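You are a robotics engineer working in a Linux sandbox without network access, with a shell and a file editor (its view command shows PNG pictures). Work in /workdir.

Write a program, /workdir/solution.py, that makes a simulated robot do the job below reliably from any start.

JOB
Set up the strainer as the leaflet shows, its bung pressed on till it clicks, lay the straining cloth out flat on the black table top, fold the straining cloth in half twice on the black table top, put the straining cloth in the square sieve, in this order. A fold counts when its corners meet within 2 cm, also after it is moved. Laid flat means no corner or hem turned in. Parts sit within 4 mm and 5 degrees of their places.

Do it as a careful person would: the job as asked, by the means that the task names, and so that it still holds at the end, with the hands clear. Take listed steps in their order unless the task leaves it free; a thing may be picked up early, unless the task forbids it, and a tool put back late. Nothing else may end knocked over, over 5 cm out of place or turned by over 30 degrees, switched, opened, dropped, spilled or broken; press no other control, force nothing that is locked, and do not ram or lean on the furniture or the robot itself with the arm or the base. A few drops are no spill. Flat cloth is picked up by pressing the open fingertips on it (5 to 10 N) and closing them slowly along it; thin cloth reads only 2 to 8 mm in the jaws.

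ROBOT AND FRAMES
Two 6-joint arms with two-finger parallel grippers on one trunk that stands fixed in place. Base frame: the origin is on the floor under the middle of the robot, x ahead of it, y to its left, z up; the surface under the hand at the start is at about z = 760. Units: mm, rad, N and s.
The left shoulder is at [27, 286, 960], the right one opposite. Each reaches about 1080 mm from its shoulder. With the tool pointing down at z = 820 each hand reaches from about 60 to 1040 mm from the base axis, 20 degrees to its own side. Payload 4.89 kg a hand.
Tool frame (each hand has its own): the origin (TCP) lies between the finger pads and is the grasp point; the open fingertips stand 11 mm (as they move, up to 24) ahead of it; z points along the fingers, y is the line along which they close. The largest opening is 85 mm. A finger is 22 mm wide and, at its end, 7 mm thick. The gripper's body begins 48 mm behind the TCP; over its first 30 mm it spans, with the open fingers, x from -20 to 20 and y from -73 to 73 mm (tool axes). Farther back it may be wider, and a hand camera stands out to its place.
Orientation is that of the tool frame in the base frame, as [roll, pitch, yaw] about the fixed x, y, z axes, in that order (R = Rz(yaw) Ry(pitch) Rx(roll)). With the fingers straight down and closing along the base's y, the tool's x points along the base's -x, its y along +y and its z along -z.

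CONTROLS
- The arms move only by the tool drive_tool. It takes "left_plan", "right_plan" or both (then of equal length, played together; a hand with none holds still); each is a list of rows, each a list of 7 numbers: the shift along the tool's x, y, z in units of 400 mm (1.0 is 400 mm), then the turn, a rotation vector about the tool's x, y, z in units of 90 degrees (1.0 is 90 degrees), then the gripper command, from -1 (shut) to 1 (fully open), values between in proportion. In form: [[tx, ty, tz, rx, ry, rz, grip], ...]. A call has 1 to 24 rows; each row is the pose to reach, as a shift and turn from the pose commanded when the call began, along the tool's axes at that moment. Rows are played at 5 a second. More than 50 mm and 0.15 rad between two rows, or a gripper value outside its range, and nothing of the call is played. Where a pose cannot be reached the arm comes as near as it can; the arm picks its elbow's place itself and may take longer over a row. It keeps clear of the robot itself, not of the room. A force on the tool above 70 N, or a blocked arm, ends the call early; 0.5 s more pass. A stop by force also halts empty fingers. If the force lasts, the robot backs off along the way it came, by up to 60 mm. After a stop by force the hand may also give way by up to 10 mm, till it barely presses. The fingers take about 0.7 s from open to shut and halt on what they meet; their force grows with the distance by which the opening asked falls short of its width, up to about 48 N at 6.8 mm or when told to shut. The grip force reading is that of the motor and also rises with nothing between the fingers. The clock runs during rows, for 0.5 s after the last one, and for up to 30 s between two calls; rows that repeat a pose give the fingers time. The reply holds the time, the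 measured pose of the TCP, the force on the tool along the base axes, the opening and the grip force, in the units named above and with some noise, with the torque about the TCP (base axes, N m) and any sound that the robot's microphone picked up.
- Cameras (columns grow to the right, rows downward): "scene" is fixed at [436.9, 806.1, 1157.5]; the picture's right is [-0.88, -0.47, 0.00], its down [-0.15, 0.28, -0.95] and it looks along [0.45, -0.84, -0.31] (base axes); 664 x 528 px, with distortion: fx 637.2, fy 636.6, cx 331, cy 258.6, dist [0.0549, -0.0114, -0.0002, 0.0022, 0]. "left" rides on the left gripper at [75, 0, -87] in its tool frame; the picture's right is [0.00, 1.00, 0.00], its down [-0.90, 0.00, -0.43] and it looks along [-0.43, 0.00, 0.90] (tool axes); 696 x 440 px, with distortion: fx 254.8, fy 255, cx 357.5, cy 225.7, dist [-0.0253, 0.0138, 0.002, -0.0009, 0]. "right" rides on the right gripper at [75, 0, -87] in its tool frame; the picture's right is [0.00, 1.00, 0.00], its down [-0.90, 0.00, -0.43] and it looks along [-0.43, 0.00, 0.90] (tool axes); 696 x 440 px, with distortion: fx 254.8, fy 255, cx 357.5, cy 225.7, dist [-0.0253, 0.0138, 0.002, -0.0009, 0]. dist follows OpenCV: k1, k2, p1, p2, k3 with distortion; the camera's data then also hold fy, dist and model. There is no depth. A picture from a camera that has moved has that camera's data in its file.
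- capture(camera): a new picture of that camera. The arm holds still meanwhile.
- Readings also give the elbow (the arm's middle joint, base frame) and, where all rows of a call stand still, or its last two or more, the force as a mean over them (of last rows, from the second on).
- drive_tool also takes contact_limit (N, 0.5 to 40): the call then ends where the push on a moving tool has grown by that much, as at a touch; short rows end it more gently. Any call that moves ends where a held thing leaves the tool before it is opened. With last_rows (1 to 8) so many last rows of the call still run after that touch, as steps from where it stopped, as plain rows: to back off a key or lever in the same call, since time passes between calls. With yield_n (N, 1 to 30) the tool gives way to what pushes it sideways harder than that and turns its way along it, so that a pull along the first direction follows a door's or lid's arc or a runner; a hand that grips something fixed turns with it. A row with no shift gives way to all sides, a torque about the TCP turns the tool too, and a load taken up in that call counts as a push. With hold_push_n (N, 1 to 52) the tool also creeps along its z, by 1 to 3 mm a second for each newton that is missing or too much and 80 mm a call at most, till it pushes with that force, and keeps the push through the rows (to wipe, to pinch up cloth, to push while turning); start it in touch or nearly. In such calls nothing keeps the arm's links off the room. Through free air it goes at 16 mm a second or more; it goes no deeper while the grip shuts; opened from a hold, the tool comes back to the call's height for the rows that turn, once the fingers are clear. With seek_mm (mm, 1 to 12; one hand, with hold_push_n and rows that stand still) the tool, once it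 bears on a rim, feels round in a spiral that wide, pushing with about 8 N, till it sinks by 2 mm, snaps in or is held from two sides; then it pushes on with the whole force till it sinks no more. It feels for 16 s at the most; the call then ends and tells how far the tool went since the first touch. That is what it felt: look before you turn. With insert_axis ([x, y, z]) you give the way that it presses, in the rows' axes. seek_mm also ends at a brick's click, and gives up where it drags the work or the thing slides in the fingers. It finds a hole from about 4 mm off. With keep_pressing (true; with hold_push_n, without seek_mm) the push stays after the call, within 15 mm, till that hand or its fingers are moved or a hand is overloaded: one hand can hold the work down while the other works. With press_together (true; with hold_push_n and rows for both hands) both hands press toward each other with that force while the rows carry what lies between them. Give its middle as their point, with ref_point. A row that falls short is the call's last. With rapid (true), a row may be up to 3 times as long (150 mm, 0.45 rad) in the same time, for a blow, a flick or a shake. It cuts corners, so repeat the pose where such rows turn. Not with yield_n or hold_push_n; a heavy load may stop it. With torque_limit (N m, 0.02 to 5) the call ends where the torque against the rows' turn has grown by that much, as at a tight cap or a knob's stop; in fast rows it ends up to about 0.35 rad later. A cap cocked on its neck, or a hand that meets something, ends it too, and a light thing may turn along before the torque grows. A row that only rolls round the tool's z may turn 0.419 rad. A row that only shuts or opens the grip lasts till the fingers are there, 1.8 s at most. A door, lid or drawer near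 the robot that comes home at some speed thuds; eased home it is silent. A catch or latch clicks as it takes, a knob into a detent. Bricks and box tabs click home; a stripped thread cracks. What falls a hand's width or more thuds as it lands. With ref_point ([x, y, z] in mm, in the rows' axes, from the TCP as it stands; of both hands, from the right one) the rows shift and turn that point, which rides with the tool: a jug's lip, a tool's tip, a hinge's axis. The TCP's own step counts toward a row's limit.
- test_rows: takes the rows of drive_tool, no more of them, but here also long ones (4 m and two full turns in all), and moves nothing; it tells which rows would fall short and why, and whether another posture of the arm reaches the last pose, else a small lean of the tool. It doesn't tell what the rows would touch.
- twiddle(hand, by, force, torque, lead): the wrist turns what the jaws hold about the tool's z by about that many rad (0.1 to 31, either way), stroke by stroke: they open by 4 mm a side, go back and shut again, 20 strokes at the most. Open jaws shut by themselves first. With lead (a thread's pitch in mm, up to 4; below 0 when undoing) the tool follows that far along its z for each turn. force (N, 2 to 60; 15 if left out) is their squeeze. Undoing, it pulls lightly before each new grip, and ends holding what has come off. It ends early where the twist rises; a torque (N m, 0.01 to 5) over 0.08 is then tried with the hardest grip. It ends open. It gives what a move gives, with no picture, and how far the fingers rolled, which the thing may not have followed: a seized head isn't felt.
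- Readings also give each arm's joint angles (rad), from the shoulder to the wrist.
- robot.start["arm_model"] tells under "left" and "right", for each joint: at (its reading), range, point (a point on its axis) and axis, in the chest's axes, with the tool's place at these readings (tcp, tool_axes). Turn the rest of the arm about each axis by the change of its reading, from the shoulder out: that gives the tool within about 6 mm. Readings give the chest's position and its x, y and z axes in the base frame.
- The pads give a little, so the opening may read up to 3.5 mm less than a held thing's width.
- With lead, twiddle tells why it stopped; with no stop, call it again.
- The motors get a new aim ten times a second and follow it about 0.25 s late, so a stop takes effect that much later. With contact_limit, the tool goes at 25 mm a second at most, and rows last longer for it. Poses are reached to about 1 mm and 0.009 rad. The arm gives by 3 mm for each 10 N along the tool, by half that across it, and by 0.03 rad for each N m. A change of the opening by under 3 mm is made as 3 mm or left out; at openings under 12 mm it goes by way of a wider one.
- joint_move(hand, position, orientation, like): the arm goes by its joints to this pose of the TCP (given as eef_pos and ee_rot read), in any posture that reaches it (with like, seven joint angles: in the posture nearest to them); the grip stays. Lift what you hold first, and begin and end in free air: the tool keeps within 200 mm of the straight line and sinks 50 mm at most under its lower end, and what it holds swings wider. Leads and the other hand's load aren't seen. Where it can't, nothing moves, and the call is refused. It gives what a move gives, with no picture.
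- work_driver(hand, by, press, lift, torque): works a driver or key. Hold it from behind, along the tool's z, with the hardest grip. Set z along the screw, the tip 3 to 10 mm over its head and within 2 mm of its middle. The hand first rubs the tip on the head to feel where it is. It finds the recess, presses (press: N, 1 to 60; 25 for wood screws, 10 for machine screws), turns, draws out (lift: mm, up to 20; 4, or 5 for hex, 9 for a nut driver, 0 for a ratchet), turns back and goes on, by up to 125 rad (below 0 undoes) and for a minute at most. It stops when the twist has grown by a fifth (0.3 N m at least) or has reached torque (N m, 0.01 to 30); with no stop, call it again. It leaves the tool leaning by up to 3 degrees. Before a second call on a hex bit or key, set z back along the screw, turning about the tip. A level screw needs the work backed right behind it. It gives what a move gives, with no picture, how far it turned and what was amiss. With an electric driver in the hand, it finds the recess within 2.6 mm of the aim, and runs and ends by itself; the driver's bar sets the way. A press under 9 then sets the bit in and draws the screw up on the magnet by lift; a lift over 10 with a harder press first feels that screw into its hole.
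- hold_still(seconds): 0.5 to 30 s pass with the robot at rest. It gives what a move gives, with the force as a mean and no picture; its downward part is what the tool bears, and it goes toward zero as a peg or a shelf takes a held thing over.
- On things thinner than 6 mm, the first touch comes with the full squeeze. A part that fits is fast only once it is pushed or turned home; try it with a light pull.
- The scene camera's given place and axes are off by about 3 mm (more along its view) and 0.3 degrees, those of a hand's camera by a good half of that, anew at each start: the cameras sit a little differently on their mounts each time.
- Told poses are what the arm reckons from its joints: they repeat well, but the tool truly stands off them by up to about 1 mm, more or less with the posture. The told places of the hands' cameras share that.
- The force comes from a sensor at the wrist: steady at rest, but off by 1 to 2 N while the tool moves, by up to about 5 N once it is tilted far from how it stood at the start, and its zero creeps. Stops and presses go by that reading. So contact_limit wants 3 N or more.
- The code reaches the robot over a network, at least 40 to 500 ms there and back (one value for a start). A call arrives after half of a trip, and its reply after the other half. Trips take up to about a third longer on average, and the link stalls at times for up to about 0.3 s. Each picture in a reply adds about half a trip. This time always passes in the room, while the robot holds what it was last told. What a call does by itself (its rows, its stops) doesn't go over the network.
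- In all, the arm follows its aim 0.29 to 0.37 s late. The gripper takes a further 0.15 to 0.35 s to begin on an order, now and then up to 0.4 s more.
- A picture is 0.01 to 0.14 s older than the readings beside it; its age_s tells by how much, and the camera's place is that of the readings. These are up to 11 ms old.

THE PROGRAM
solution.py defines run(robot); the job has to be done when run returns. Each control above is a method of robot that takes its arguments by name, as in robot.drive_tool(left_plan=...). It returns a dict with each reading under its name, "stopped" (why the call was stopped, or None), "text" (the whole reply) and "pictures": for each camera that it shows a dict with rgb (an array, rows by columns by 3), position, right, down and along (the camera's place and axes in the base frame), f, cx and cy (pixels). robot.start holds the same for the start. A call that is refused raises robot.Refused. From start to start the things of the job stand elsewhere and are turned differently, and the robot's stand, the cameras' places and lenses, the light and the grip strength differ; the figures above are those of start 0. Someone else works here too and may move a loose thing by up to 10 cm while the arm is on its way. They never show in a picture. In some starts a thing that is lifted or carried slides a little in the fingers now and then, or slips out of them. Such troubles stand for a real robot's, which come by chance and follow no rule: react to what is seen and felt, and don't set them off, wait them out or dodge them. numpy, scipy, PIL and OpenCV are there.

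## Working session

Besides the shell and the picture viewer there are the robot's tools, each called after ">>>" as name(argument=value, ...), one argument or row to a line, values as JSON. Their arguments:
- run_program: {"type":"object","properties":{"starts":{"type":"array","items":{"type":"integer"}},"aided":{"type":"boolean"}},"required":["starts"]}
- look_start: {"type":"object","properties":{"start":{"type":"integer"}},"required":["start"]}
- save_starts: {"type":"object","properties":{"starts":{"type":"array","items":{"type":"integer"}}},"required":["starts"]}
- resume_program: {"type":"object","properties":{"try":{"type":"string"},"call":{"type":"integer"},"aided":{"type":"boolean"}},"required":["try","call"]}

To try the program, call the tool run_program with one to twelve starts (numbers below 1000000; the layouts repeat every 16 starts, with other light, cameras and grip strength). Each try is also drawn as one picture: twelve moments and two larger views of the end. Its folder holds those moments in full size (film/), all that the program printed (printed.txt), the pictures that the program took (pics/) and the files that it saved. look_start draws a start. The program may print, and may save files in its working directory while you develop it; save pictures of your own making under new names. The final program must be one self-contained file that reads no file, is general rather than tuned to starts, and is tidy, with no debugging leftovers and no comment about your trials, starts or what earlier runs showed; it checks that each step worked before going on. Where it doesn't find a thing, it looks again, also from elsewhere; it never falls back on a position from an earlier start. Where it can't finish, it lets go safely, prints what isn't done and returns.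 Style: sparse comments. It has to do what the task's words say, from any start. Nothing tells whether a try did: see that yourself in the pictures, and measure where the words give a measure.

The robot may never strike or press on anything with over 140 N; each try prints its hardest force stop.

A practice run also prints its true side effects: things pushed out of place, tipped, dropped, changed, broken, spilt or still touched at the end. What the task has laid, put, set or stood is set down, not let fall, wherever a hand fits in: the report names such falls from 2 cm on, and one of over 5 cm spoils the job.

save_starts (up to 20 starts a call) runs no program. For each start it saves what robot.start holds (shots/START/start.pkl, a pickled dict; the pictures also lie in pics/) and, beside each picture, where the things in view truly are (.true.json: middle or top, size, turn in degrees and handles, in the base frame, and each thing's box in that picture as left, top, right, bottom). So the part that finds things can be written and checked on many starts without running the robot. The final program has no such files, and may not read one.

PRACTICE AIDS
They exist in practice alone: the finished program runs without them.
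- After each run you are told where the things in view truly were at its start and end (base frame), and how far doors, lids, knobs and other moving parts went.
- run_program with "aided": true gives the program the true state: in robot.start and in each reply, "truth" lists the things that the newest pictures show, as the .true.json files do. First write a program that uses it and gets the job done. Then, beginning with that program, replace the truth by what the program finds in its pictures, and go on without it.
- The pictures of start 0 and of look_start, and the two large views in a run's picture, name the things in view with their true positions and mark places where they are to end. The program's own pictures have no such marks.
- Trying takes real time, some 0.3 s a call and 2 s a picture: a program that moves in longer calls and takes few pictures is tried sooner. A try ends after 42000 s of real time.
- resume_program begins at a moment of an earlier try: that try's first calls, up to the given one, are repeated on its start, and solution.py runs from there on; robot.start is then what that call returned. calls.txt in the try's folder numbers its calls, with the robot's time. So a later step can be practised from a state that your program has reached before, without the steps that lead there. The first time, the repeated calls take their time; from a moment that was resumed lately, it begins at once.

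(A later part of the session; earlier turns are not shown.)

```bash
cd /workdir; cat dev/h_cloth.py | head -420
```

```text
# ---------------------------------------------------------------- the cloth

def on_tips(tip, R, opening=0.0):
    """The tool's position with the lowest edge of its fingertips at the height of tip, about that point."""
    return tip - R[:, 2] * tip_length(opening) + UP * (11 * abs(R[2, 0]) + (8 + opening / 2) * abs(R[2, 1]))


def slanted(inward, slant, roll=0.0):
    """Fingers that point down and inward, one of them under the other."""
    return turn(np.cross(inward, UP) * slant) @ down(bearing(inward) - np.pi / 2) @ turn(UP * roll)


def on_lower_tip(tip, R, opening):
    """The tool's position with the lower finger's lowest edge at tip."""
    return tip + R[:, 1] * np.sign(R[2, 1]) * (opening / 2 + 8) - R[:, 2] * tip_length(opening) + UP * 11 * abs(R[2, 0])


@dataclass
class Spot:
    """Where to pinch. The fingers close across the ridge, and the one on the side of still stays in place."""

    place: np.ndarray
    ridge: np.ndarray
    opening: float
    hem: np.ndarray = None
    still: np.ndarray = None
    cost: float = 0.0
    hand: str = None
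    stroke: np.ndarray = (0.0, 0.0, 0.0)
    flips: tuple = (0, np.pi)


@dataclass
class Runway:
    """Where the cloth's middle is to lie, the direction in which it is drawn there, and the hands' last lean."""

    score: float
    centre: np.ndarray
    way: np.ndarray
    lean: float


class Job(Strainer):
    """Spreads the cloth, folds it twice and lays it in the sieve."""

    def __init__(self, robot):
        super().__init__(robot)
        self.setbacks = self.near_misses = self.stalls = 0
        self.smoothed = self.widest = self.allowance = self.two_layers = 0.0
        self.held, self.brushed = [], False
        self.spots, self.stills = {}, {}
        self.crease, self.folded, self.near_sieve = np.zeros(3), False, False
        self.rng = np.random.default_rng(0)
        self.cloth = np.array([600.0, 50.0, TABLE])

    # ------------------------------------------------------------ looking

    def outline_in(self, views):
        zones = [self.table.zone(v, ("board",)) for v in views]
        outline = Outline.find(views, zones, [cloth_mask(v, zone) for v, zone in zip(views, zones)], self.cloth)
        if outline is not None:
            self.cloth = at(outline.middle, TABLE)
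            self.table.mark("cloth", outline.points, CLOTH_HEAP)
        return outline

    def see_cloth(self):
        """The cloth's outline from above, through both hands' cameras."""
        arms = self.arms
        for attempt in range(4):
            aim = self.cloth
            poses = {h: arms.eye_pose(h, aim + [0, s * 115, 0], 0.0, 440, 95) for h, s in zip(HANDS, (1, -1))}
            poses = {h: pose or arms.home(h) for h, pose in poses.items()}
            arms.move_all({h: arms.route(h, *pose, 85.0) for h, pose in poses.items()})
            _S["tag"] = "see"
            outline = self.outline_in([arms.look(h) for h in HANDS])
            if outline is None:
                self.cloth = np.array([600.0, 50.0, TABLE])
                self.outline_in(self.overview(self.rng.uniform(-40, 40)))
            elif not outline.cut.any() or norm(self.cloth - aim) < 30 or attempt == 3:
                return outline
        raise Mishap("the cloth can't be seen on the table")

    # ------------------------------------------------------------ moves

    def ground(self, q):
        board = morph(self.table.things["board"][0], cv2.MORPH_DILATE, 8)
        return TABLE + RAIL_HEIGHT * float(self.table.grid.value(board, q)[0])

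    def obstacles(self):
        """The heights of all that a hand near the table must keep clear of."""
        heights = self.table.heights(("cloth",), 6)
        return heights - 20 * (heights <= TABLE)

    def poses_over(self, hand, spot, heights):
        arms, points, narrow = self.arms, gripper_points(spot.opening), gripper_points(20)
        place = spot.place + UP * (self.ground(spot.place) - TABLE)
        for flip, lean in itertools.product(spot.flips, (0, 0.15, 0.3, -0.15, -0.3)):
            R = down(bearing(spot.ridge) + flip, lean)
            p = on_tips(place, R, spot.opening)
            end = on_tips(place + spot.stroke + self.shift(spot, R, spot.opening), R, 20)
            if all(arms.slack(hand, q, R) > 0 and arms.clearance(q, R, skin, heights) > -1 for q, skin in ((p, points), (end, narrow))):
                strain = abs(wrap(heading_of(R) - arms.azimuth(hand, p, R))) + 3 * abs(lean) + norm((p - arms.base[hand])[:2]) / 50
                yield hand, p, R, spot, spot.cost + strain + 5 * (spot.hand == OTHER[hand])

    def reach_for(self, *plans, orders=None, within=()):
        """Brings the hands over the cloth by the first plan that works. A plan gives each hand some spots to choose from."""
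        arms = self.arms
        heights = self.table.heights(("cloth", "board", *within), 8)
        for plan in plans:
            options = [option for order in orders or itertools.permutations(HANDS, len(plan)) for option in itertools.product(*(
                [pose for spot in spots for pose in self.poses_over(hand, spot, heights)] for hand, spots in zip(order, plan)))]
            crossed = [max(sum(p[1] * (1 if hand == "right" else -1) for hand, p, *_ in option), 0) * (len(plan) - 1) for option in options]
            costs = [sum(cost for *_, cost in option) + over / 10 + self.rng.normal() * self.setbacks
                     for option, over in zip(options, crossed)]
            for option in (options[k] for k in np.argsort(costs)[:300]):
                poses = {hand: (p, R) for hand, p, R, *_ in option}
                if len(poses) == 1:
                    arms.give_way(OTHER[option[0][0]], option[0][1])
                if arms.gap({hand: (p + self.shift(spot, R, spot.opening), R) for hand, p, R, spot, _ in option}) < ARM_GAP:
                    continue
                ways = {hand: arms.route(hand, p + UP * 60, R, spot.opening) for hand, p, R, spot, _ in option}
                if arms.reaches({hand: way + [(poses[hand][0] + UP * 10,)] for hand, way in ways.items()}):
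                    log("plan", [k for k, q in enumerate(plans) if q is plan], [(hand, spot.place[:2].round(), spot.cost) for hand, _, _, spot, _ in option])
                    arms.move_all(ways)
                    self.spots = {hand: spot for hand, _, _, spot, _ in option}
                    self.stills = {hand: R.T @ self.shift(spot, R, 1) for hand, _, R, spot, _ in option}
                    return poses
        raise Mishap("no way to reach the cloth")

    @staticmethod
    def shift(spot, R, closed):
        """How the hand moves while the fingers close by so much."""
        return np.zeros(3) if spot.still is None else R[:, 1] * np.sign(R[:, 1] @ spot.still) * closed / 2

    def touch(self, poses):
        self.arms.move_all({h: [(p + UP * 14, R)] for h, (p, R) in poses.items()}, 25.0)
        self.arms.move_all({h: [(p - UP * 8, R)] for h, (p, R) in poses.items()}, 4.0, contact_limit=4)

    def press(self, openings, force, **options):
        """Runs each hand's fingers through some openings while their tips bear on the cloth."""
        arms, paths = self.arms, {}
        for hand, steps in openings.items():
            p, R = arms.pos(hand), arms.rot(hand)
            closed = steps[0] - np.r_[steps[0], steps[:-1]]
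            # Rows that don't move would each wait for the fingers.
            paths[hand] = [(p + R @ self.stills[hand] * closed[k] + R[:, 0] * 0.3 * (k % 2) * (k < len(steps) - 2), R, opening)
                           for k, opening in enumerate(steps)]
        arms.play(paths, hold_push_n=force, **options)

    def pinch(self, poses):
        arms = self.arms
        self.touch(poses)
        for _ in range(4):
            first = {h: min(self.spots[h].opening, round(arms.width(h) + 2)) for h in poses}
            closing = [85] * 4 + list(np.arange(max(first.values()) - 4, 12.5, -4)) + [0] * 5
            with suppress(Slipped):
                self.press({h: np.minimum(closing, first[h] * (first[h] > 12)) for h in poses}, 7)
                arms.move_all({h: [(arms.pos(h) + UP * 10,)] for h in poses})
                break
        log("pinched", [(h, arms.width(h)) for h in poses])
        if min(arms.width(h) for h in poses) < PLEAT:
            self.unpinch(poses)
            raise Mishap("the fingers didn't get hold of the cloth")

    def clamp(self, hand, openings):
        arms = self.arms
        p, R = arms.pos(hand), arms.rot(hand)
        arms.play({hand: [(p + R[:, 0] * 0.3 * (k % 2 == 0), R, opening) for k, opening in enumerate(openings)]})

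    def check_hold(self, hands):
        if not all(self.arms.holds(h) for h in hands):
            raise Slipped("the cloth isn't in the fingers")

    def unpinch(self, hands):
        """Sets a pinch down and opens it along the table, which takes its pleat out."""
        arms = self.arms
        widest = {h: min(max(self.spots[h].opening, 40) + 4, 85) for h in hands}
        opening = np.arange(13, max(widest.values()), 4.0)
        with suppress(Slipped):
            arms.move_all({h: [(on_tips(at(arms.tip(h), TABLE - 12), arms.rot(h)),)] for h in hands}, 4.0, contact_limit=4)
            self.press({h: np.minimum([0] * 3 + list(opening) + [85] * 3, widest[h]) for h in hands}, 4)
        if min(arms.width(h) for h in hands) < 40:
            arms.play({h: [(arms.pos(h), arms.rot(h), widest[h])] * 3 for h in hands})
        arms.move_all({h: [(arms.pos(h) + UP * 70,)] for h in hands}, 15.0)

    def runways(self, size, lead_in, yaws, near=(520.0, 30.0), leans=(0.0,), spacing=18):
        """Places for laying down a rectangle, the best first."""
        table, grid = self.table, self.table.grid
        free = table.room(("cloth",)).astype(np.float32)
        tall = table.heights(("cloth", "board"), 10) > TABLE
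        unsafe = tall | ~table.top & (grid.xy[..., 0] > table.edge + 20)
        cost = 0.05 * np.linalg.norm(grid.xy - near, axis=2)
        half = norm(size) / 2 + max(lead_in, 50) + grid.step
        window = Grid((-half, -half), (half, half), grid.step)

        def share(mask, ahead, yaw, length, width):
            kernel = window.polygon(square(toward(yaw) * ahead, yaw, length, width))
            return cv2.filter2D(mask.astype(np.float32), -1, kernel / kernel.sum())

        found = []
        for k, yaw in enumerate(yaws):
            body = window.polygon(square((0, 0), yaw, *size)).astype(np.uint8)
            score = np.minimum(cv2.erode(free, body), 45) - 600 * share(free == 0, 0, yaw, *size) - cost - 2 * k
            score -= 60 * share(unsafe, -(size[0] + lead_in) / 2, yaw, lead_in, size[1])
            score -= 200 * share(tall, size[0] / 2 - 20, yaw, 90, size[1] + 40) + 900 * share(tall, 0, yaw, *size)
            for lean in leans:
                wrists = square(toward(yaw) * (size[0] / 2 - 14 + 266 * np.sin(lean)), yaw, 0, size[1] - (50 if lean else 20))
                room = np.min([np.linalg.norm(grid.xy + w - base[:2], axis=2) for w in wrists[1:3] for base in self.arms.base.values()], 0)
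                total = score - 3 * np.maximum(BODY_CLEAR + 12 - room, 0) - 70 * (leans[0] - lean)
                for _ in range(6):
                    cell = np.unravel_index(np.argmax(total), grid.shape)
                    found.append(Runway(total[cell], at(grid.place(cell), TABLE), toward(yaw), lean))
                    total[np.linalg.norm(grid.xy - grid.place(cell), axis=2) < spacing] = -np.inf
        return sorted(found, key=lambda runway: -runway.score)

    def apart(self, tips, uprights, lean=0.0):
        """Poses on these fingertips, leaning away from each other by so much."""
        poses = {}
        for hand in HANDS:
            R = turn(np.cross(UP, unit(at(tips[hand] - tips[OTHER[hand]], 0))) * lean) @ uprights[hand]
            poses[hand] = on_tips(tips[hand], R), R
        return poses

    def spaced(self, stages):
        """Waypoints through stages of (fingertips, rotations), with the least lean that keeps the arms apart."""
        for lean in np.arange(0, 0.65, 0.1):
            poses = [self.apart(*stage, lean) for stage in stages]
            if min(self.arms.gap(pose) for pose in poses) > ARM_GAP:
                break
        return {hand: [pose[hand] for pose in poses] for hand in HANDS}

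    def hang_pair(self, start, way, most):
        """Lifts the cloth to hang from both hands at start, taut and across the way. Returns their grips."""
        arms = self.arms
        span = norm(arms.tip("left") - arms.tip("right")) - 8
        middle = (arms.tip("left") + arms.tip("right")) / 2
        line = unit(at(arms.tip("left") - arms.tip("right"), 0))
        across = np.cross(UP, way) * np.sign(np.cross(UP, way)[1])
        swing = wrap(bearing(across) - bearing(line))
        swings = {}
        for h, s in zip(HANDS, (1, -1)):
            now, there = arms.azimuth(h, arms.pos(h), arms.rot(h)), arms.azimuth(h, start + s * across * 100, down())
            twist = wrap(heading_of(arms.rot(h)) - now) + wrap(now - there)
            swings[h] = np.clip(twist + swing + wrap(bearing(-s * line) - bearing(self.spots[h].hem)), -2.6, 2.6) - twist

        def stage(carried, lifted, turned, span):
            centre = at(middle + (start - middle) * carried, middle[2] + (start[2] - middle[2]) * lifted)
            return ({h: centre + s * turn(UP * swing * turned) @ line * span / 2 for h, s in zip(HANDS, (1, -1))},
                    {h: down(heading_of(arms.rot(h)) + swings[h] * turned) for h in HANDS})

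        early = np.interp(middle[0] - start[0], [100, 250], [0, 0.4])
        shares = (early, 0.6, 0), (0.5, 0.8, 0.25), (0.7, 1, 0.5), (0.85, 1, 0.75), (1, 1, 1)
        taut = stage(1, 1, 1, max(most, span + 20))
        ways = self.spaced([stage(*share, span) for share in shares] + [taut])
        arms.move_all({h: way[:-1] for h, way in ways.items()}, 20.0)
        self.check_hold(HANDS)
        if not arms.move_all({h: way[-1:] for h, way in ways.items()}, 3.0, contact_limit=3.5) and most > CLOTH_SIDE:
            raise Slipped("the cloth doesn't come taut between the hands")
        span = norm(arms.tip("left") - arms.tip("right")) - 6
        log("span", span)
        peek(self, "hang")
        return {h: (s * across * span / 2, taut[1][h]) for h, s in zip(HANDS, (1, -1))}

    @staticmethod
    def swing(hang):
        """Stages (behind its end, height) of a lay that swings the cloth back first, so that no hem is tucked under."""
        back, top = 0.73 * hang + 98, 1.1 * hang + 21
        return [(0.46 * hang + 36, top), (back, top), (back, top), (back - 105, top - 85),
                (0.45 * hang - 30, 0.75 * hang - 68), (0.15 * hang + 12, 0.2 * hang), (0, 5)]

    @staticmethod
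    def over_edge(hang, edge):
        """Stages of a lay that draws the cloth in over the table's edge, which lies so far behind its end."""
        return [(edge - 170, hang + 26), (edge + 45, hang + 26), (edge + 45, hang - 80), (edge - 150, 95), (55, 42), (0, 5)]

    def lay(self, grips, runways, lead, stages, first_lean, rapid=True):
        """Lays the hanging cloth on the best runway along which the hands stay clear of things. They end so far beyond its middle."""
        arms, heights = self.arms, self.obstacles()
        points = {h: np.vstack([gripper_points(0), gripper_points(46) - self.stills[h] * 46]) for h in HANDS}
        for scale, runway in sorted(itertools.product((1, 0.85, 0.7), runways), key=lambda o: -o[1].score - 250 * o[0]):
            end, steps = runway.centre + runway.way * lead, stages(runway)
            spin = turn(UP * wrap(bearing(runway.way) - bearing(runways[0].way)))
            leans = np.interp(range(len(steps)), [2, len(steps) - 1], [first_lean, runway.lean])
            ways = self.spaced([({h: end - runway.way * behind + UP * height + spin @ offset * scale for h, (offset, _) in grips.items()},
                                 {h: turn(np.cross(UP, runway.way) * lean) @ spin @ R for h, (_, R) in grips.items()})
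                                for (behind, height), lean in zip(steps, leans)])
            if all(arms.slack(h, p - R @ self.stills[h] * 46, R) > -6 for h, (*_, (p, R)) in ways.items()) and all(
                    arms.clearance(p, R, points[h], heights) > 0 for h, path in arms.rows(ways, 25.0, 1).items() for p, R, _ in path[::-1]):
                break
        else:
            raise Mishap("no room to lay the cloth down")
        log("lay", end[:2].round(), runway.way[:2], scale, round(runways[0].score - runway.score), runway.lean)
        self.cloth, self.crease = runway.centre, runway.way
        arms.move_all({hand: way[:1] for hand, way in ways.items()}, 20.0)
        arms.rest(1.0)
        self.check_hold(HANDS)
        if rapid:
            arms.play(arms.rows({hand: way[1:-1] for hand, way in ways.items()}, 149.0, 0.44), rapid=True)
        else:
            arms.move_all({hand: way[1:-1] for hand, way in ways.items()}, 16.0)
        arms.move_all({hand: way[-1:] for hand, way in ways.items()}, 12.0)
        self.check_hold(HANDS)

    def draw_out(self, hand):
        """Draws the cloth out long from one hand, which brings a corner out at its far end."""
        arms = self.arms
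        arms.move(OTHER[hand], at(arms.pos(OTHER[hand]), max(arms.pos(OTHER[hand])[2], TABLE + 150)), opening=50.0)
        arms.park(OTHER[hand])
        side = 1 if hand == "left" else -1
        runway = self.runways((440, 200), 110, side * np.radians([120, 140, 100, 160, 80, 60]))[0]
        self.cloth, way = runway.centre, runway.way
        end, path = self.cloth + way * 170, []
        for behind, height, lean in ((490, 430, 0.8), (360, 350, 0.8), (32, 26, 0), (0, 6, 0)):
            R = turn(np.cross(UP, way) * lean) @ down(bearing(-way))
            path.append((on_tips(end - way * behind + UP * height, R), R))
        arms.move(hand, at((2 * arms.pos(hand) + path[0][0]) / 3, max(arms.pos(hand)[2], TABLE + 280)), step=25.0)
        arms.move_all({hand: path[:1]}, 25.0)
        self.check_hold([hand])
        arms.move_all({hand: path[1:]}, 18.0)
        self.unpinch([hand])

    def put_cloth_down(self):
        arms = self.arms
        hands = [h for h in HANDS if arms.holds(h)]
        if len(hands) == 1:
            self.draw_out(hands[0])
        elif hands:
            middle = (arms.tip("left") + arms.tip("right")) / 2
            offsets = {h: at(arms.tip(h) - middle, 0) for h in hands}
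            self.cloth = self.runways(2 * np.abs(offsets["left"][:2]) + 160, 10, [0.0], middle[:2])[0].centre
            arms.move_all({h: [(at(arms.pos(h) + self.cloth - middle, arms.pos(h)[2]),),
                               (on_tips(self.cloth + offsets[h] + UP * 20, arms.rot(h)),)] for h in hands}, 20.0)
            self.unpinch(hands)

    def recover(self):
        if self.sieve is not None:
            self.setbacks += 1
            try:
                self.arms.rest()
                self.arms.back_off()
                self.put_cloth_down()
            except Mishap as mishap:
                print("while setting the cloth down:", mishap)
        super().recover()

    # ------------------------------------------------------------ spreading

    def corner_spots(self, corner, held, hand, shallow):
        """Pinches at a corner with their ridge along one of its hems, where the cloth folds most readily.

        A shallow pinch takes only the layer that juts out farthest."""
        hem, side = corner.hems[held], corner.hems[1 - held]
        deep = np.interp(corner.quality, [0.1, 0.4], [5, 0]) + min(self.setbacks, 2) * 3
        tip = at(corner.tip, TABLE)
        if shallow:
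            return [Spot(tip + hem * 30 + side, side, 36, hem, hem, hand=hand)]
        return [Spot(tip + hem * (25 + deep) + side * (14 + deep), side, 36 + deep, hem, hem, hand=hand),
                Spot(tip + hem * (20 + deep) + side * (25 + deep), hem, 38 + deep, hem, cost=4, hand=hand)]

    def hem_spots(self, corner, hem):
        """Pinches at a corner and near the end of a stretch of the outline that begins there."""
        middle, d = fit_line(hem[-22:-4])
        side = np.array([-d[1], d[0]]) * np.sign(cross(hem[12] - hem[0], corner.inward))
        first = at(corner.tip, TABLE) + corner.inward * 30
        second = at(middle + d * max(0, 150 - norm(middle - corner.tip)) + side * 22, TABLE)
        line = unit(second - first)
        return [[Spot(first, line, 38, line)], [Spot(second, -line, 38, -line)]]

    def lay_sheet(self, inward):
        """Lays out what both hands have pinched, drawing it toward the robot or away from it."""
        yaws = np.pi * inward + np.radians([0, 8, -8, 16, -16, 25, -25])
        near = (520.0 if inward else self.table.edge + 230, 30.0)
        runways = self.runways((CLOTH_SIDE, CLOTH_SIDE), 80 if inward else 150, yaws, near)
        best, lead, hang = runways[0], CLOTH_SIDE / 2 - 14, CLOTH_SIDE - 18

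        def stages(runway):
            return self.swing(hang) if inward else self.over_edge(hang, lead + (runway.centre[0] - self.table.edge) / runway.way[0])

        behind, height = stages(best)[0]
        grips = self.hang_pair(best.centre + best.way * (lead - behind) + UP * height, best.way, 420)
        hang += np.clip(0.4 * (205 - 2 * norm(grips["left"][0])), 0, 50)
        self.lay(grips, runways, lead, stages, 0.3 if inward else 0.5, inward)
        tips = [self.arms.tip(h) for h in HANDS]
        self.held, self.brushed = [tip + unit(tip - other) * 30 for tip, other in (tips, tips[::-1])], not inward
        self.unpinch(HANDS)

    def lift_off(self):
        self.arms.move_all({h: [(self.arms.pos(h) + UP * 12,), (self.arms.pos(h) + UP * 50, None, 20.0)] for h in HANDS}, 10.0)

    def smooth(self, corners):
        """Strokes opposite corners apart with the fingertips."""
        arms = self.arms
        for a, b in ((corners[0], corners[2]), (corners[1], corners[3])):
            d = at(unit(b - a), 0)
            pull = np.clip((CLOTH_SIDE * np.sqrt(2) - norm(b - a)) / 2 + 4, 6, 18)
            poses = self.reach_for([[Spot(at(q, TABLE) + e * depth, d, 0.0, cost=depth / 8, stroke=-e * pull) for depth in (32, 55, 80)]
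                                    for q, e in ((a, d), (b, -d))])
            self.touch(poses)
            outward = {h: unit(at(arms.pos(h) - arms.pos(OTHER[h]), 0)) for h in HANDS}
            arms.play({h: [(arms.pos(h) + outward[h] * x, arms.rot(h), 0.0) for x in np.r_[0, 0, np.arange(0, pull + 1, 3)]]
                       for h in HANDS}, hold_push_n=4)
            self.lift_off()

    def turn_out(self, corner, opposite, depth):
        """One hand pins the cloth. The other sweeps just over it, turns back a tip folded in so deep, and pats its crease."""
        arms = self.arms
        d = at(unit(corner - opposite), 0)
        start = Spot(at(corner, TABLE) - d * (2 * depth + 26), np.cross(UP, d), 0.0, stroke=d * (depth + 31))
        pins = [Spot(at(opposite, TABLE) + d * x, ridge, 0.0) for x in (60, 120) for ridge in (d, start.ridge)]
        self.touch(self.reach_for([[start], pins]))
        hand = next(h for h in HANDS if self.spots[h] is start)
        p, pin = arms.pos(hand), arms.pos(OTHER[hand]) - UP * 1.2
        stops = [(p + d * x + UP * z,) for x, z in ((0, 2.5), (depth + 31, 2.5), (depth + 31, -1.5), (depth + 31, -1.5))]
        arms.move_all({hand: stops, OTHER[hand]: [(pin,)] * len(stops)}, 5.0)
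        self.lift_off()

    def best_pair(self, outline, corners):
        """The two corners most likely to be the ends of one hem, anticlockwise, and how likely that is.
```

```bash
cd /workdir; sed -n 420,860p dev/h_cloth.py
```

```text
        """The two corners most likely to be the ends of one hem, anticlockwise, and how likely that is.

        A hem from which the cloth can be drawn over the table's edge is preferred, for that brushes out what is tucked under."""
        def merit(a, b):
            arc, sag = outline.between(a, b)
            shape = np.interp(norm(a.tip - b.tip), [120, 220, 325, 350], [0, 1, 1, 0]) * np.interp(sag, [14, 60], [1, 0.3])
            return shape * np.interp(arc, [180, 275, 298, 335, 380], [0.2, 0.35, 1, 1, 0.4]) * (a.quality + 0.06) * (b.quality + 0.06)

        def preference(pair):
            return merit(*pair) * np.interp(unit(pair[1].tip - pair[0].tip)[1], [-0.6, -0.3], [0.3, 1])

        pair = max(((a, b) for a, b in itertools.permutations(corners, 2) if outline.steps(a, b) > 0), key=preference, default=None)
        return pair, merit(*pair) if pair else 0.0

    def spread(self, outline):
        """One round of work on a cloth that isn't flat yet. Rounds that gain nothing make the next ones try other ways."""
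        corners, blunt, _ = outline.quad()
        shortest, area = side_lengths(corners).min(), outline.area / CLOTH_SIDE ** 2
        if shortest > max(272, self.smoothed + 4) and area > 0.86 and blunt.max() < 10.5:
            self.smoothed = shortest
            log("ACT smooth")
            return self.smooth(corners)
        k = int(np.argmax(blunt))
        if self.brushed and shortest > 295 and 8 < blunt[k] < 22 and corners[k, 0] < self.cloth[0]:
            self.brushed, self.allowance = False, 2.0
            log("ACT sweep")
            return self.turn_out(corners[k], corners[k - 2], blunt[k])
        found = outline.corners()
        if not found:
            raise Mishap("no corner of the cloth shows")
        if not self.widest - 0.2 < area < self.widest + 0.05:
            self.widest, self.stalls = area, 0
        elif not self.setbacks:
            self.widest, self.stalls = max(self.widest, area), self.stalls + 1
        doubled = self.stalls > 0 and area < 0.7
        for c in found:
            c.quality *= np.exp(self.rng.normal() * 0.15 * (1 + 3 * self.setbacks + min(self.stalls, 4)))
            if any(norm(c.tip - q[:2]) < 45 for q in self.held):
                c.quality *= 0.3 if doubled else 1 if self.stalls else 2
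        self.smoothed, self.allowance, self.brushed = 0.0, 0.0, False

        pair, merit = self.best_pair(outline, found)
        corner, hem = max(((c, outline.hem(c, s)) for c in found for s in (1, -1)),
                          key=lambda o: o[0].quality * min(norm(o[1][-1] - o[0].tip), 240))
        log("corners", [(c.tip.astype(int).tolist(), round(c.quality, 2)) for c in found], merit, norm(hem[-1] - corner.tip))
        plans = []
        if merit > 0.03:
            shallow = doubled and not self.setbacks
            plans.append([self.corner_spots(c, k, HANDS[1 - k], shallow) for k, c in enumerate(pair)])
        if corner.quality > 0.15 and norm(hem[-1] - corner.tip) > 110 + 25 * self.setbacks:
            plans.append(self.hem_spots(corner, hem))
        log("ACT", ("pair" if merit > 0.03 else "hem" if plans else "bulge") + f" st{self.stalls}", len(plans))
        corner = max(found, key=lambda c: (c.quality + 0.02) * norm(c.tip - outline.middle))
        plans += [self.hem_spots(corner, outline.to_bulge(corner, self.rng)) for _ in range(3)]
        single = [[Spot(at(c.tip, TABLE) + c.inward * 30, c.inward, 40, cost=-5 * c.quality) for c in found]]
        poses = self.reach_for(*([single] if self.stalls % 5 == 4 else plans + [single]))
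        self.pinch(poses)
        self.held = []
        if len(poses) == 1:
            return self.draw_out(*poses)
        # Drawn toward the side on which its held hem lies, the cloth keeps the same face up.
        left, right = (self.spots[h].place[:2] for h in HANDS)
        self.lay_sheet(bool(cross(left - right, (left + right) / 2 - outline.points.mean(0)) > 0))

    # ------------------------------------------------------------ folding

    def fold_once(self, corners, blunt):
        """Takes the cloth by the middles of two opposite sides, and lays it down doubled. The hands keep their hold."""
        middles, plans = [at((corners[k - 1] + corners[k]) / 2, TABLE) for k in range(4)], []
        for k in sorted(range(4), key=lambda k: middles[k][1] + 6 * blunt[k - 1])[:2]:
            d = unit(middles[k - 2] - middles[k])
            # The right hand's camera faces the middle, which leaves its wrist room for turning the cloth over.
            plans.append([[Spot(middles[k - 2] - d * GRIP_IN, -d, 38, -d)], [Spot(middles[k] + d * GRIP_IN, d, 38, d, flips=(np.pi,))]])
        self.pinch(self.reach_for(*plans, orders=[HANDS]))
        yaws = np.pi + np.radians([0, 10, -10, 20, -20, 30, -30])
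        runways = self.runways((CLOTH_SIDE / 2 + 24, CLOTH_SIDE), 60, yaws, (500.0, 60.0), (0.7, 0.55, 0.4, 0.25), 30)
        lead, stages = CLOTH_SIDE / 4 - 14.5, self.swing(CLOTH_SIDE / 2 - 13)
        heights = self.obstacles()
        for runway in runways:
            runway.score -= self.turning_cost(runway.centre + runway.way * lead, -runway.way, heights)
        runways.sort(key=lambda runway: -runway.score)
        best = runways[0]
        grips = self.hang_pair(best.centre + best.way * (lead - stages[0][0]) + UP * stages[0][1], best.way, CLOTH_SIDE - 20)
        self.lay(grips, runways, lead, lambda runway: stages, 0.1)

    def fits(self, hand, poses, opening, heights):
        return all(self.arms.slack(hand, p, R) > 0 and self.arms.clearance(p, R, gripper_points(opening), heights) > 0 for p, R in poses)

    @staticmethod
    def tracing(held, corner, along, slant, lean):
        """Both hands' waypoints for getting the left one's lower finger under the raised edge, and along it to the corner.

        The right hand leans aside, and the left one enters with its pads parallel to the sloping cloth."""
        inward, raised = np.cross(UP, along), held + turn(UP * bearing(along)) @ RAISED
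        edge = at(raised - inward * GRIP_IN, TABLE + 1.5)
        end = corner - along * 29 + inward * 19 + UP * 1.5
        ways = {h: [] for h in HANDS}
        for tip, roll, top, tilt in ((edge + along * 45 - inward * 30 + UP * 80, 0.4, raised, 0.6),
                                     (edge + along * 8 - inward * 18 + UP * 25, 0.7, raised, 0.6),
                                     (edge + along * 8 - inward * 18, 0.7, raised, 0.6),
                                     (edge + along * 8 + inward * 16, 0.7, raised, 0.6),
                                     ((edge + inward * 16 + end) / 2, 0.2, raised, 0.5),
                                     (end, 0.0, held + along * 4 + inward * 3 + UP * 27, 0.0)):
            R, Q = slanted(inward, slant, roll), turn(-along * tilt) @ down(bearing(-inward), roll=lean + tilt / 6)
            ways["left"].append((on_lower_tip(tip, R, 44), R))
            ways["right"].append((top + inward * 7 * tilt - Q[:, 2] * tip_length(0), Q))
        return ways

    def tracing_slants(self, held, corner, along, heights):
        """The greatest slants, left and right, with which the hands can meet at the doubled cloth's right edge, or None."""
        for lean, slant in itertools.product((0.7, 0.55), (0.8, 0.7, 0.6)):
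            ways = self.tracing(held, corner, along, slant, lean)
            rolled = ways["right"][-1][1] @ turn(UP * np.pi)
            landing = on_tips(held + np.cross(UP, along) * (CLOTH_SIDE - 2 * GRIP_IN) - along * 30 + UP * 32, rolled), rolled
            if (self.fits("left", ways["left"][2:], 44, heights) and self.fits("right", ways["right"][-3:] + [landing], 0, heights)
                    and self.arms.least_gap({h: way[2:] for h, way in ways.items()}, 22) > ARM_GAP + 2):
                return slant, lean
        return None

    def page_turn(self, tips, middle, along, first, Q, heights):
        """Waypoints that take the fingertips over to the other side of the middle and draw them off, and the left hand's last slant.

        That slant is 0 where there is no room. The right hand, which stands at Q, rolls round its fingers."""
        inward = np.cross(UP, along)
        stages = [(0.12, 42, 0.4, 0), (0.35, 88, 1.15, 0), (0.57, 104, 1.8, 0), (0.8, 76, 2.45, 0), (0.96, 32, 2.95, 0),
                  (1, 6, np.pi, 0), (1, 19, np.pi, 18), (1, 32, np.pi, 30), (1, 95, np.pi, 30)]
        for last in (0.8, 0.6, 0.4, 0.25):
            ways = {h: [] for h in HANDS}
            for share, height, angle, off in stages:
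                turned = slanted(inward, np.clip(np.pi / 2 - angle, -last, first)), turn(-Q[:, 2] * angle) @ Q
                for hand, R, shift in zip(HANDS, turned, (inward * off, along * (5 * np.sin(angle) - 6 * share - off))):
                    tip = at(tips[hand], TABLE + height) + inward * share * (2 * (middle - tips[hand]) @ inward - 2)
                    ways[hand].append((on_tips(tip + shift, R), R))
            if all(self.fits(h, ways[h][4:], 18, heights) for h in HANDS):
                return ways, last
        return ways, 0.0

    def turning_cost(self, middle, along, heights):
        """How awkward the second fold would be with the middle of the first one there."""
        inward = np.cross(UP, along)
        held = middle - inward * (CLOTH_SIDE / 2 - GRIP_IN)
        slants = self.tracing_slants(held, held + along * HEM_OUT - inward * GRIP_IN, along, heights)
        if slants is None:
            return 400
        tips = {"left": held + along * (HEM_OUT - 29), "right": held}
        _, last = self.page_turn(tips, middle, along, slants[0], down(bearing(-inward), roll=slants[1]), heights)
        return 150 * (0.8 - slants[0]) + 70 * (0.7 - slants[1]) + 40 * (0.8 - last) + 300 * (not last)

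    def release_crease(self, hand):
        """Opens the hand that has laid the first fold down, and draws it off."""
        arms = self.arms
        with suppress(Slipped):
            self.clamp(hand, (14, 26, 26))
        back = arms.pos(hand) + self.crease * 27
        arms.move_all({hand: [(back + UP * 12,), (back + UP * 85, down(heading_of(arms.rot(hand))), 44.0)]}, 12.0)

    def doubled_outline(self, view):
        """The doubled cloth's corners, anticlockwise from the free one on the right, and how blunt they are."""
        outline = self.outline_in([view])
        if outline is None:
            raise Mishap("the cloth can't be seen on the table")
        corners, blunt, _ = outline.quad()
        first = int(np.argmax(corners @ (np.cross(UP, self.crease) - self.crease)[:2]))
        return [at(corner, TABLE) for corner in np.roll(corners, -first, 0)], np.roll(blunt, -first)

    def free_corners(self):
        """The doubled cloth's free corners, right and left, or None if the fold is amiss."""
        along, inward = -self.crease, np.cross(self.crease, UP)
        _S["tag"] = "half"
        (right, left, crease_end, _), blunt = self.doubled_outline(self.arms.inspect("left", self.cloth, 0.0, 420, 75))
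        offset = right - at(self.arms.tip("right"), TABLE) - along * HEM_OUT + inward * GRIP_IN
        log("half", right.round(), left.round(), crease_end.round(), blunt.round(), offset.round(), norm(left - right), norm(left - crease_end))
        if (abs(norm(left - right) - CLOTH_SIDE) < 16 and -12 < norm(left - crease_end) - CLOTH_SIDE / 2 < 14
                and blunt[:2].max() < 12 and norm(offset) < 20):
            return right, left
        return None

    def shut_on(self, tip):
        """Shuts the slanted left hand while its lower finger stays at tip."""
        arms = self.arms
        R, steps = arms.rot("left"), np.r_[np.linspace(arms.width("left"), 16, 5), 8, 3, 3, 3]
        arms.play({"left": [(on_lower_tip(tip, R, before) + R[:, 0] * 0.3 * (k % 2) * (k < 6), R, opening * (opening > 12))
                            for k, (before, opening) in enumerate(zip(steps, steps[1:]))]})

    @staticmethod
    def is_bare(view, points):
        """Whether the dark table shows at these points."""
        log("bare", view.sample(view.grey, np.array(points)), np.percentile(view.grey, 90))
        return np.median(view.sample(view.grey, np.array(points))) < 0.35 * np.percentile(view.grey, 90)

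    def grip_corner(self, right, left):
        """The right hand raises the crease's end, and the left one takes the corner. Returns the free corners if it holds both layers."""
        arms, along, inward = self.arms, -self.crease, np.cross(self.crease, UP)
        held = at(arms.tip("right"), TABLE)
        slant, lean = self.tracing_slants(held, right, along, self.obstacles()) or (0.6, 0.55)
        log("slants", slant, lean)
        Q = down(bearing(-inward), roll=lean)
        raised = held + turn(UP * bearing(along)) @ RAISED
        arms.move_all({"right": [(on_tips(held + along * 2 + UP * 12, Q), Q), (raised - Q[:, 2] * tip_length(0),)]}, 8.0)
        self.check_hold(["right"])
        (near, far, *_), _ = self.doubled_outline(arms.look("left"))
        corner = far + unit(near - far) * norm(left - right)
        log("STATE raised", (corner - right).round(), (far - left).round(), state(self))
        ways = self.tracing(held, corner, along, slant, lean)
        arms.move("left", at(held + along * 170 + inward * 60, TABLE + 190), slanted(inward, 0), 44.0, step=30.0)
        arms.move_all({"left": ways["left"][:1]}, 30.0)
        arms.move_all({h: way[:3] for h, way in ways.items()}, 12.0)
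        arms.move_all({h: way[3:] for h, way in ways.items()}, 6.0)
        end = corner - along * 29 + inward * 19 + UP * 1.5
        self.shut_on(end)
        arms.move("left", arms.pos("left") + UP * 14, step=7.0)
        self.check_hold(["right"])
        _S["tag"] = "grip"
        self.two_layers = arms.width("left")
        log("STATE shut", state(self))
        below = [end - along * x + inward * y for x in (14, 20) for y in (0, 5)]
        if self.two_layers > TWO_LAYERS and self.is_bare(arms.look("left"), below):
            return corner, far
        self.withdraw()
        return None

    def turn_over(self, right, left):
        """Carries the held half over the other one, like a page, and lets go."""
        arms, inward = self.arms, unit(left - right)
        ways, _ = self.page_turn({h: arms.tip(h) for h in HANDS}, (left + right) / 2, np.cross(inward, UP),
                                 np.arccos(-arms.rot("left")[2, 2]), arms.rot("right"), self.obstacles())
        arms.move_all({h: way[:-3] for h, way in ways.items()}, 10.0)
        log("STATE down", _, state(self))
        self.check_hold(HANDS)
        with suppress(Slipped):
            arms.play({h: [(arms.pos(h), arms.rot(h), opening) for opening in (14, 18, 18)] for h in HANDS})
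        arms.move_all({h: way[-3:] for h, way in ways.items()}, 7.0)
        log("STATE off", state(self))
        self.cloth, self.crease = self.cloth + inward * CLOTH_SIDE / 4, -inward

    def fold_twice(self, corners, blunt):
        self.fold_once(corners, blunt)
        log("STATE fold1", state(self))
        self.release_crease("left")
        for _ in range(3):
            free = self.free_corners()
            if free is None:
                break
            free = self.grip_corner(*free)
            if free is not None:
                self.turn_over(*free)
                self.folded = True
                return
        self.release_crease("right")

    # ------------------------------------------------------------ into the sieve

    def sieve_floor(self):
        return self.sieve[:3] - UP * (SIEVE_HEIGHT - SIEVE_WALL)

    def mark_heads(self):
        self.table.mark("heads", square(self.pan, self.pan[2], BAR_LENGTH + 4, 2 * NOTCHES[2] + HEAD_WIDTH + 4), PAN_HEIGHT)

    def check_sieve(self):
        """Follows a shift of the whole strainer, and seats the sieve anew if it has been unseated."""
        before, pose = self.sieve, self.measure_sieve("left", self.sieve)
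        if norm(pose[:3] - before[:3]) > 1.5 or norm(pose[4:6]) > 0.025:
            self.set_pan(self.pan + np.r_[pose[:2] - before[:2], wrap(pose[3] - before[3], np.pi / 2)])
            self.recheck_covered_pan()
            self.table.things.pop("heads")
            self.sieve, self.sighting = None, pose
            self.persist("the sieve", self.fit_sieve_step, 8)
            self.mark_heads()

    @staticmethod
    def raising(place, inward):
        """The right hand's waypoints for pushing a fold in and up with the lip of its lower finger, and for drawing back."""
        ways = []
        for ahead, height, slant, lean in ((-14, 0, 0.3, 0), (9, 0, 0.3, 0), (17, 8, 0.4, 0.05), (25, 16, 0.55, 0.2), (32, 24, 0.7, 0.4),
                                           (10, 22, 0.7, 0.4), (0, 50, 0.7, 0.45)):
            R = turn(-inward * lean) @ slanted(turn(-UP * 0.1) @ inward, slant)
            ways.append((place + inward * ahead + UP * height + R[:, 1] * 22 - R[:, 2] * tip_length(44), R))
        return ways

    def grip_fold(self, middle, inward):
        """The right hand raises the last fold off the table. The left one comes askew, gets a finger under it and takes it by its faces.

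        From a shallow grip the inner layer would drop out, so the fingers then slide further in."""
        arms, along, entry = self.arms, np.cross(inward, UP), turn(UP * SKEW) @ inward
        middle = middle + inward * (0, 4, -3)[self.setbacks % 3]
        (p, Q), *ways = self.raising(middle - along * 38 + UP * 2.4, inward)
        arms.move_all({"right": arms.route("right", p + UP * 40, Q, 44.0)})
        self.touch({"right": (p, Q)})
        ways = [(q + UP * (arms.pos("right")[2] + 0.2 - p[2]), Q) for q, Q in ways]
        R, end = slanted(entry, 0.9, np.pi), middle + inward * 42 + UP * 1.5
        arms.move_all({"left": [(at(middle + along * 200 + inward * 110, TABLE + 230), slanted(entry, 0.2, np.pi), 48.0),
                                (on_lower_tip(middle + along * 120 - inward * 20 + UP * 80, R, 48), R)]}, 30.0)
        arms.move_all({"right": ways[:-2]}, 3.0)
        arms.move_all({"left": [(on_lower_tip(end - entry * 55 + UP * 30, R, 48),), (on_lower_tip(end - entry * 50, R, 48),)]}, 12.0)
        _S["tag"] = "grip"
        raised = self.is_bare(arms.look("left"), [middle + along * x + inward * y + UP * 2 for x in (0, 15) for y in (10, 14)])
        if raised:
            arms.move("left", on_lower_tip(end, R, 48), step=5.0)
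        arms.move_all({"right": [ways[-2], (ways[-1][0] - along * 60, ways[-1][1])]}, 6.0)
        arms.move("right", arms.pos("right") - along * 40 - inward * 120 + UP * 90, down(), step=30.0)
        arms.park("right")
        if raised:
            self.shut_on(end)
        for _ in range(3):
            log("STATE fold grip", raised, self.two_layers, state(self, "left"))
            if not arms.holds("left"):
                break
            with suppress(Slipped):
                arms.move("left", arms.pos("left") + UP * 17 - inward * 10, step=6.0)
            if arms.width("left") > self.two_layers + LAYER:
                return
            with suppress(Slipped):
                self.clamp("left", (14, 26, 26))
            arms.move("left", arms.pos("left") - R[:, 2] * 17 / R[2, 2], None, 26.0, step=5.0)
            self.clamp("left", (18, 13, 0, 0))
        self.withdraw()
        raise Mishap("the fingers didn't get hold of all layers")

    def withdraw(self):
        """Draws the slanted fingers off a fold, which sinks down behind them."""
        arms = self.arms
        along = arms.rot("left")[:, 2]
        with suppress(Slipped):
            self.clamp("left", (14, 18, 18))
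        arms.move("left", arms.pos("left") - along * 36 - unit(at(along, 0)) * 4, None, 18.0, step=6.0)
        arms.move("left", arms.pos("left") + UP * 70, step=12.0)

    def way_into_sieve(self, heading, hanging):
        """A direction, near the heading, and poses that draw the hanging cloth in over the rim so that it trails out flat.

        The hand is still high when the hem leaves the rim, or the hem would flip forward."""
        arms, options = self.arms, []
        stages = (-180, 215, 0), (-180, 135, 0), (-115, 125, 0), (-70, 98, 0), (-25, 58, 0.25), (40, 36, 0.45), (61, 7, 0.45)
        heights = self.table.heights(("cloth", *STRAINER), 25)
        points = np.vstack([gripper_points(30), box_corners((-80, 0, 80), (-25, 25), (170,)) @ turn([0, -SKEW, 0])])
        for way in (toward(self.sieve[3] + k * np.pi / 2) for k in range(4)):
            swing, path = wrap(bearing(way) - heading), []
            for along, height, slant in stages:
                R = turn(np.cross(UP, way) * slant) @ turn(UP * swing) @ hanging
                path.append((on_tips(self.sieve_floor() + way * along + UP * height, R), R))
            slack = min(arms.slack("left", *pose) for pose in path)
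            clear = min(arms.clearance(*pose, points, heights) for pose in path[:2])
            options.append((min(slack, 50) + min(clear, 0) - 10 * abs(swing), way, path))
        return max(options, key=lambda option: option[0])[1:]

    def put_in_sieve(self, corners):
        arms, k = self.arms, self.crease_side(corners)
        inward = np.cross(UP, at(unit(corners[k] - corners[k - 1]), 0))
        self.grip_fold(at((corners[k - 1] + corners[k]) / 2, TABLE), inward)
        self.near_sieve = True
        hanging = down(heading_of(arms.rot("left"))) @ turn([0, -SKEW, 0])
        way, path = self.way_into_sieve(bearing(-inward) + SKEW, hanging)
        arms.move("left", on_tips(arms.tip("left") + inward * 85 + UP * 165, hanging), hanging, step=12.0)
        peek(self, "lifted")
        arms.move_all({"left": [(at(arms.pos("left"), path[0][0][2]),), path[0]]}, 22.0)
        arms.rest(1.0)
        self.check_hold(["left"])
        peek(self, "over")
        arms.move_all({"left": path[1:3]}, 10.0)
        arms.move_all({"left": path[3:]}, 10.5)
        self.check_hold(["left"])
        peek(self, "laid")
        self.crease = way
        self.withdraw()

    def outline_in_sieve(self):
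        """The outline of whatever cloth shows within the sieve's rim, or None."""
        _S["tag"] = "sieve"
        view = self.arms.inspect("left", self.sieve[:3], bearing(self.sieve[:3] - self.arms.base["left"]), 290, 75)
        rim = np.c_[square(self.sieve, self.sieve[3], SIEVE_SIDE - 4), np.full(4, self.sieve[2])]
        zone = cv2.fillConvexPoly(np.zeros_like(view.clear), view.project(rim).astype(np.int32), 1) > 0
        pale = morph((view.tint(1) < 0.1) & (view.grey > 0.4 * np.percentile(view.grey[zone], 95)), cv2.MORPH_OPEN, 2)
        return Outline.find([view], [zone], [pale], self.sieve, self.sieve_floor()[2] + 6)

    def take_from_sieve(self, outline):
        offset = (outline.points.mean(0) - self.sieve[:2]) @ turn(UP * self.sieve[3])[:2, :2]
        spot = self.sieve_floor() + turn(UP * self.sieve[3]) @ at(np.clip(offset, -50, 50), 0)
        self.pinch(self.reach_for([[Spot(spot, toward(self.sieve[3]), 56)]], orders=[["left"]], within=STRAINER))
        self.arms.move("left", self.arms.pos("left") + UP * 330, step=20.0)
        self.put_cloth_down()

    # ------------------------------------------------------------ judging

    def is_flat(self, outline):
        """Whether the outline is the cloth's full square. Each near miss makes the test a little less strict."""
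        corners, blunt, stray = outline.quad()
        lack, leeway = CLOTH_SIDE - side_lengths(corners).min(), min(self.near_misses, 2)
        flat = (lack < 8 + leeway and blunt.max() < 7 + leeway + self.allowance and stray < 11
                and abs(outline.area / CLOTH_SIDE ** 2 - 1.015) < 0.04 and outline.cut.mean() < 0.15)
        self.near_misses += lack < 18 and not flat
        return flat

    def is_folded(self, outline):
        """Whether the outline has the size that two folds give. A layer that juts out makes it larger."""
        corners, blunt, stray = outline.quad()
        k = self.crease_side(corners)
        excess, blunt = np.roll(side_lengths(corners), 1 - k) - CLOTH_SIDE / 2, np.roll(blunt, 1 - k)
        box = np.array(cv2.minAreaRect(outline.points.astype(np.float32))[1]) - CLOTH_SIDE / 2
        shadows = outline.shadows(corners - np.outer(np.roll([1, 1, 0, 0], k - 1), self.crease[:2] * 25))
        log("box", box.round(1), excess.round(1), blunt.round(1), round(stray, 1), shadows)
        return (box.max() < 13 and box.sum() < 18.5 and -15 < excess.min() and excess.max() < 16 and shadows < 300
                and blunt[:2].max() < 18 and blunt[2:].max() < 12 and stray < 13 and outline.cut.mean() < 0.08)

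    def crease_side(self, corners):
        """The last fold runs from corner k - 1 to corner k."""
        return max(range(4), key=lambda k: (corners[k - 1] + corners[k]) @ self.crease[:2])

    def cloth_step(self):
        if self.near_sieve:
            outline = self.outline_in_sieve()
            if outline is not None:
                log("in sieve", side_lengths(outline.quad()[0]).round(), outline.area / (CLOTH_SIDE / 2) ** 2, outline.cut.mean(), outline.quad()[1:])
                if self.folded and self.is_folded(outline):
                    return True
                self.folded = False
                self.take_from_sieve(outline)
            self.near_sieve = False
        outline = self.see_cloth()
        corners, blunt, _ = outline.quad()
        log("quad", corners.round().tolist(), side_lengths(corners).round(), blunt.round(), round(_, 1), round(outline.area / CLOTH_SIDE ** 2, 3), outline.cut.mean())
        if self.setbacks < 4 and self.is_flat(outline):
            log("ACT fold")
            self.smoothed, self.widest, self.held = 0.0, 0.0, []
            self.fold_twice(corners, blunt)
            self.check_sieve()
        elif self.folded and self.setbacks < 4 and self.is_folded(outline):
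            log("ACT transfer")
            self.put_in_sieve(corners)
        else:
            self.folded = False
            self.spread(outline)
        self.setbacks = 0
        return False

    def do_cloth(self):
        self.mark_heads()
        if "cloth" in self.table.things:
            self.cloth = at(self.table.grid.xy[self.table.things["cloth"][0]].mean(0), TABLE)
        self.persist("the cloth", self.cloth_step, CLOTH_ROUNDS)
```

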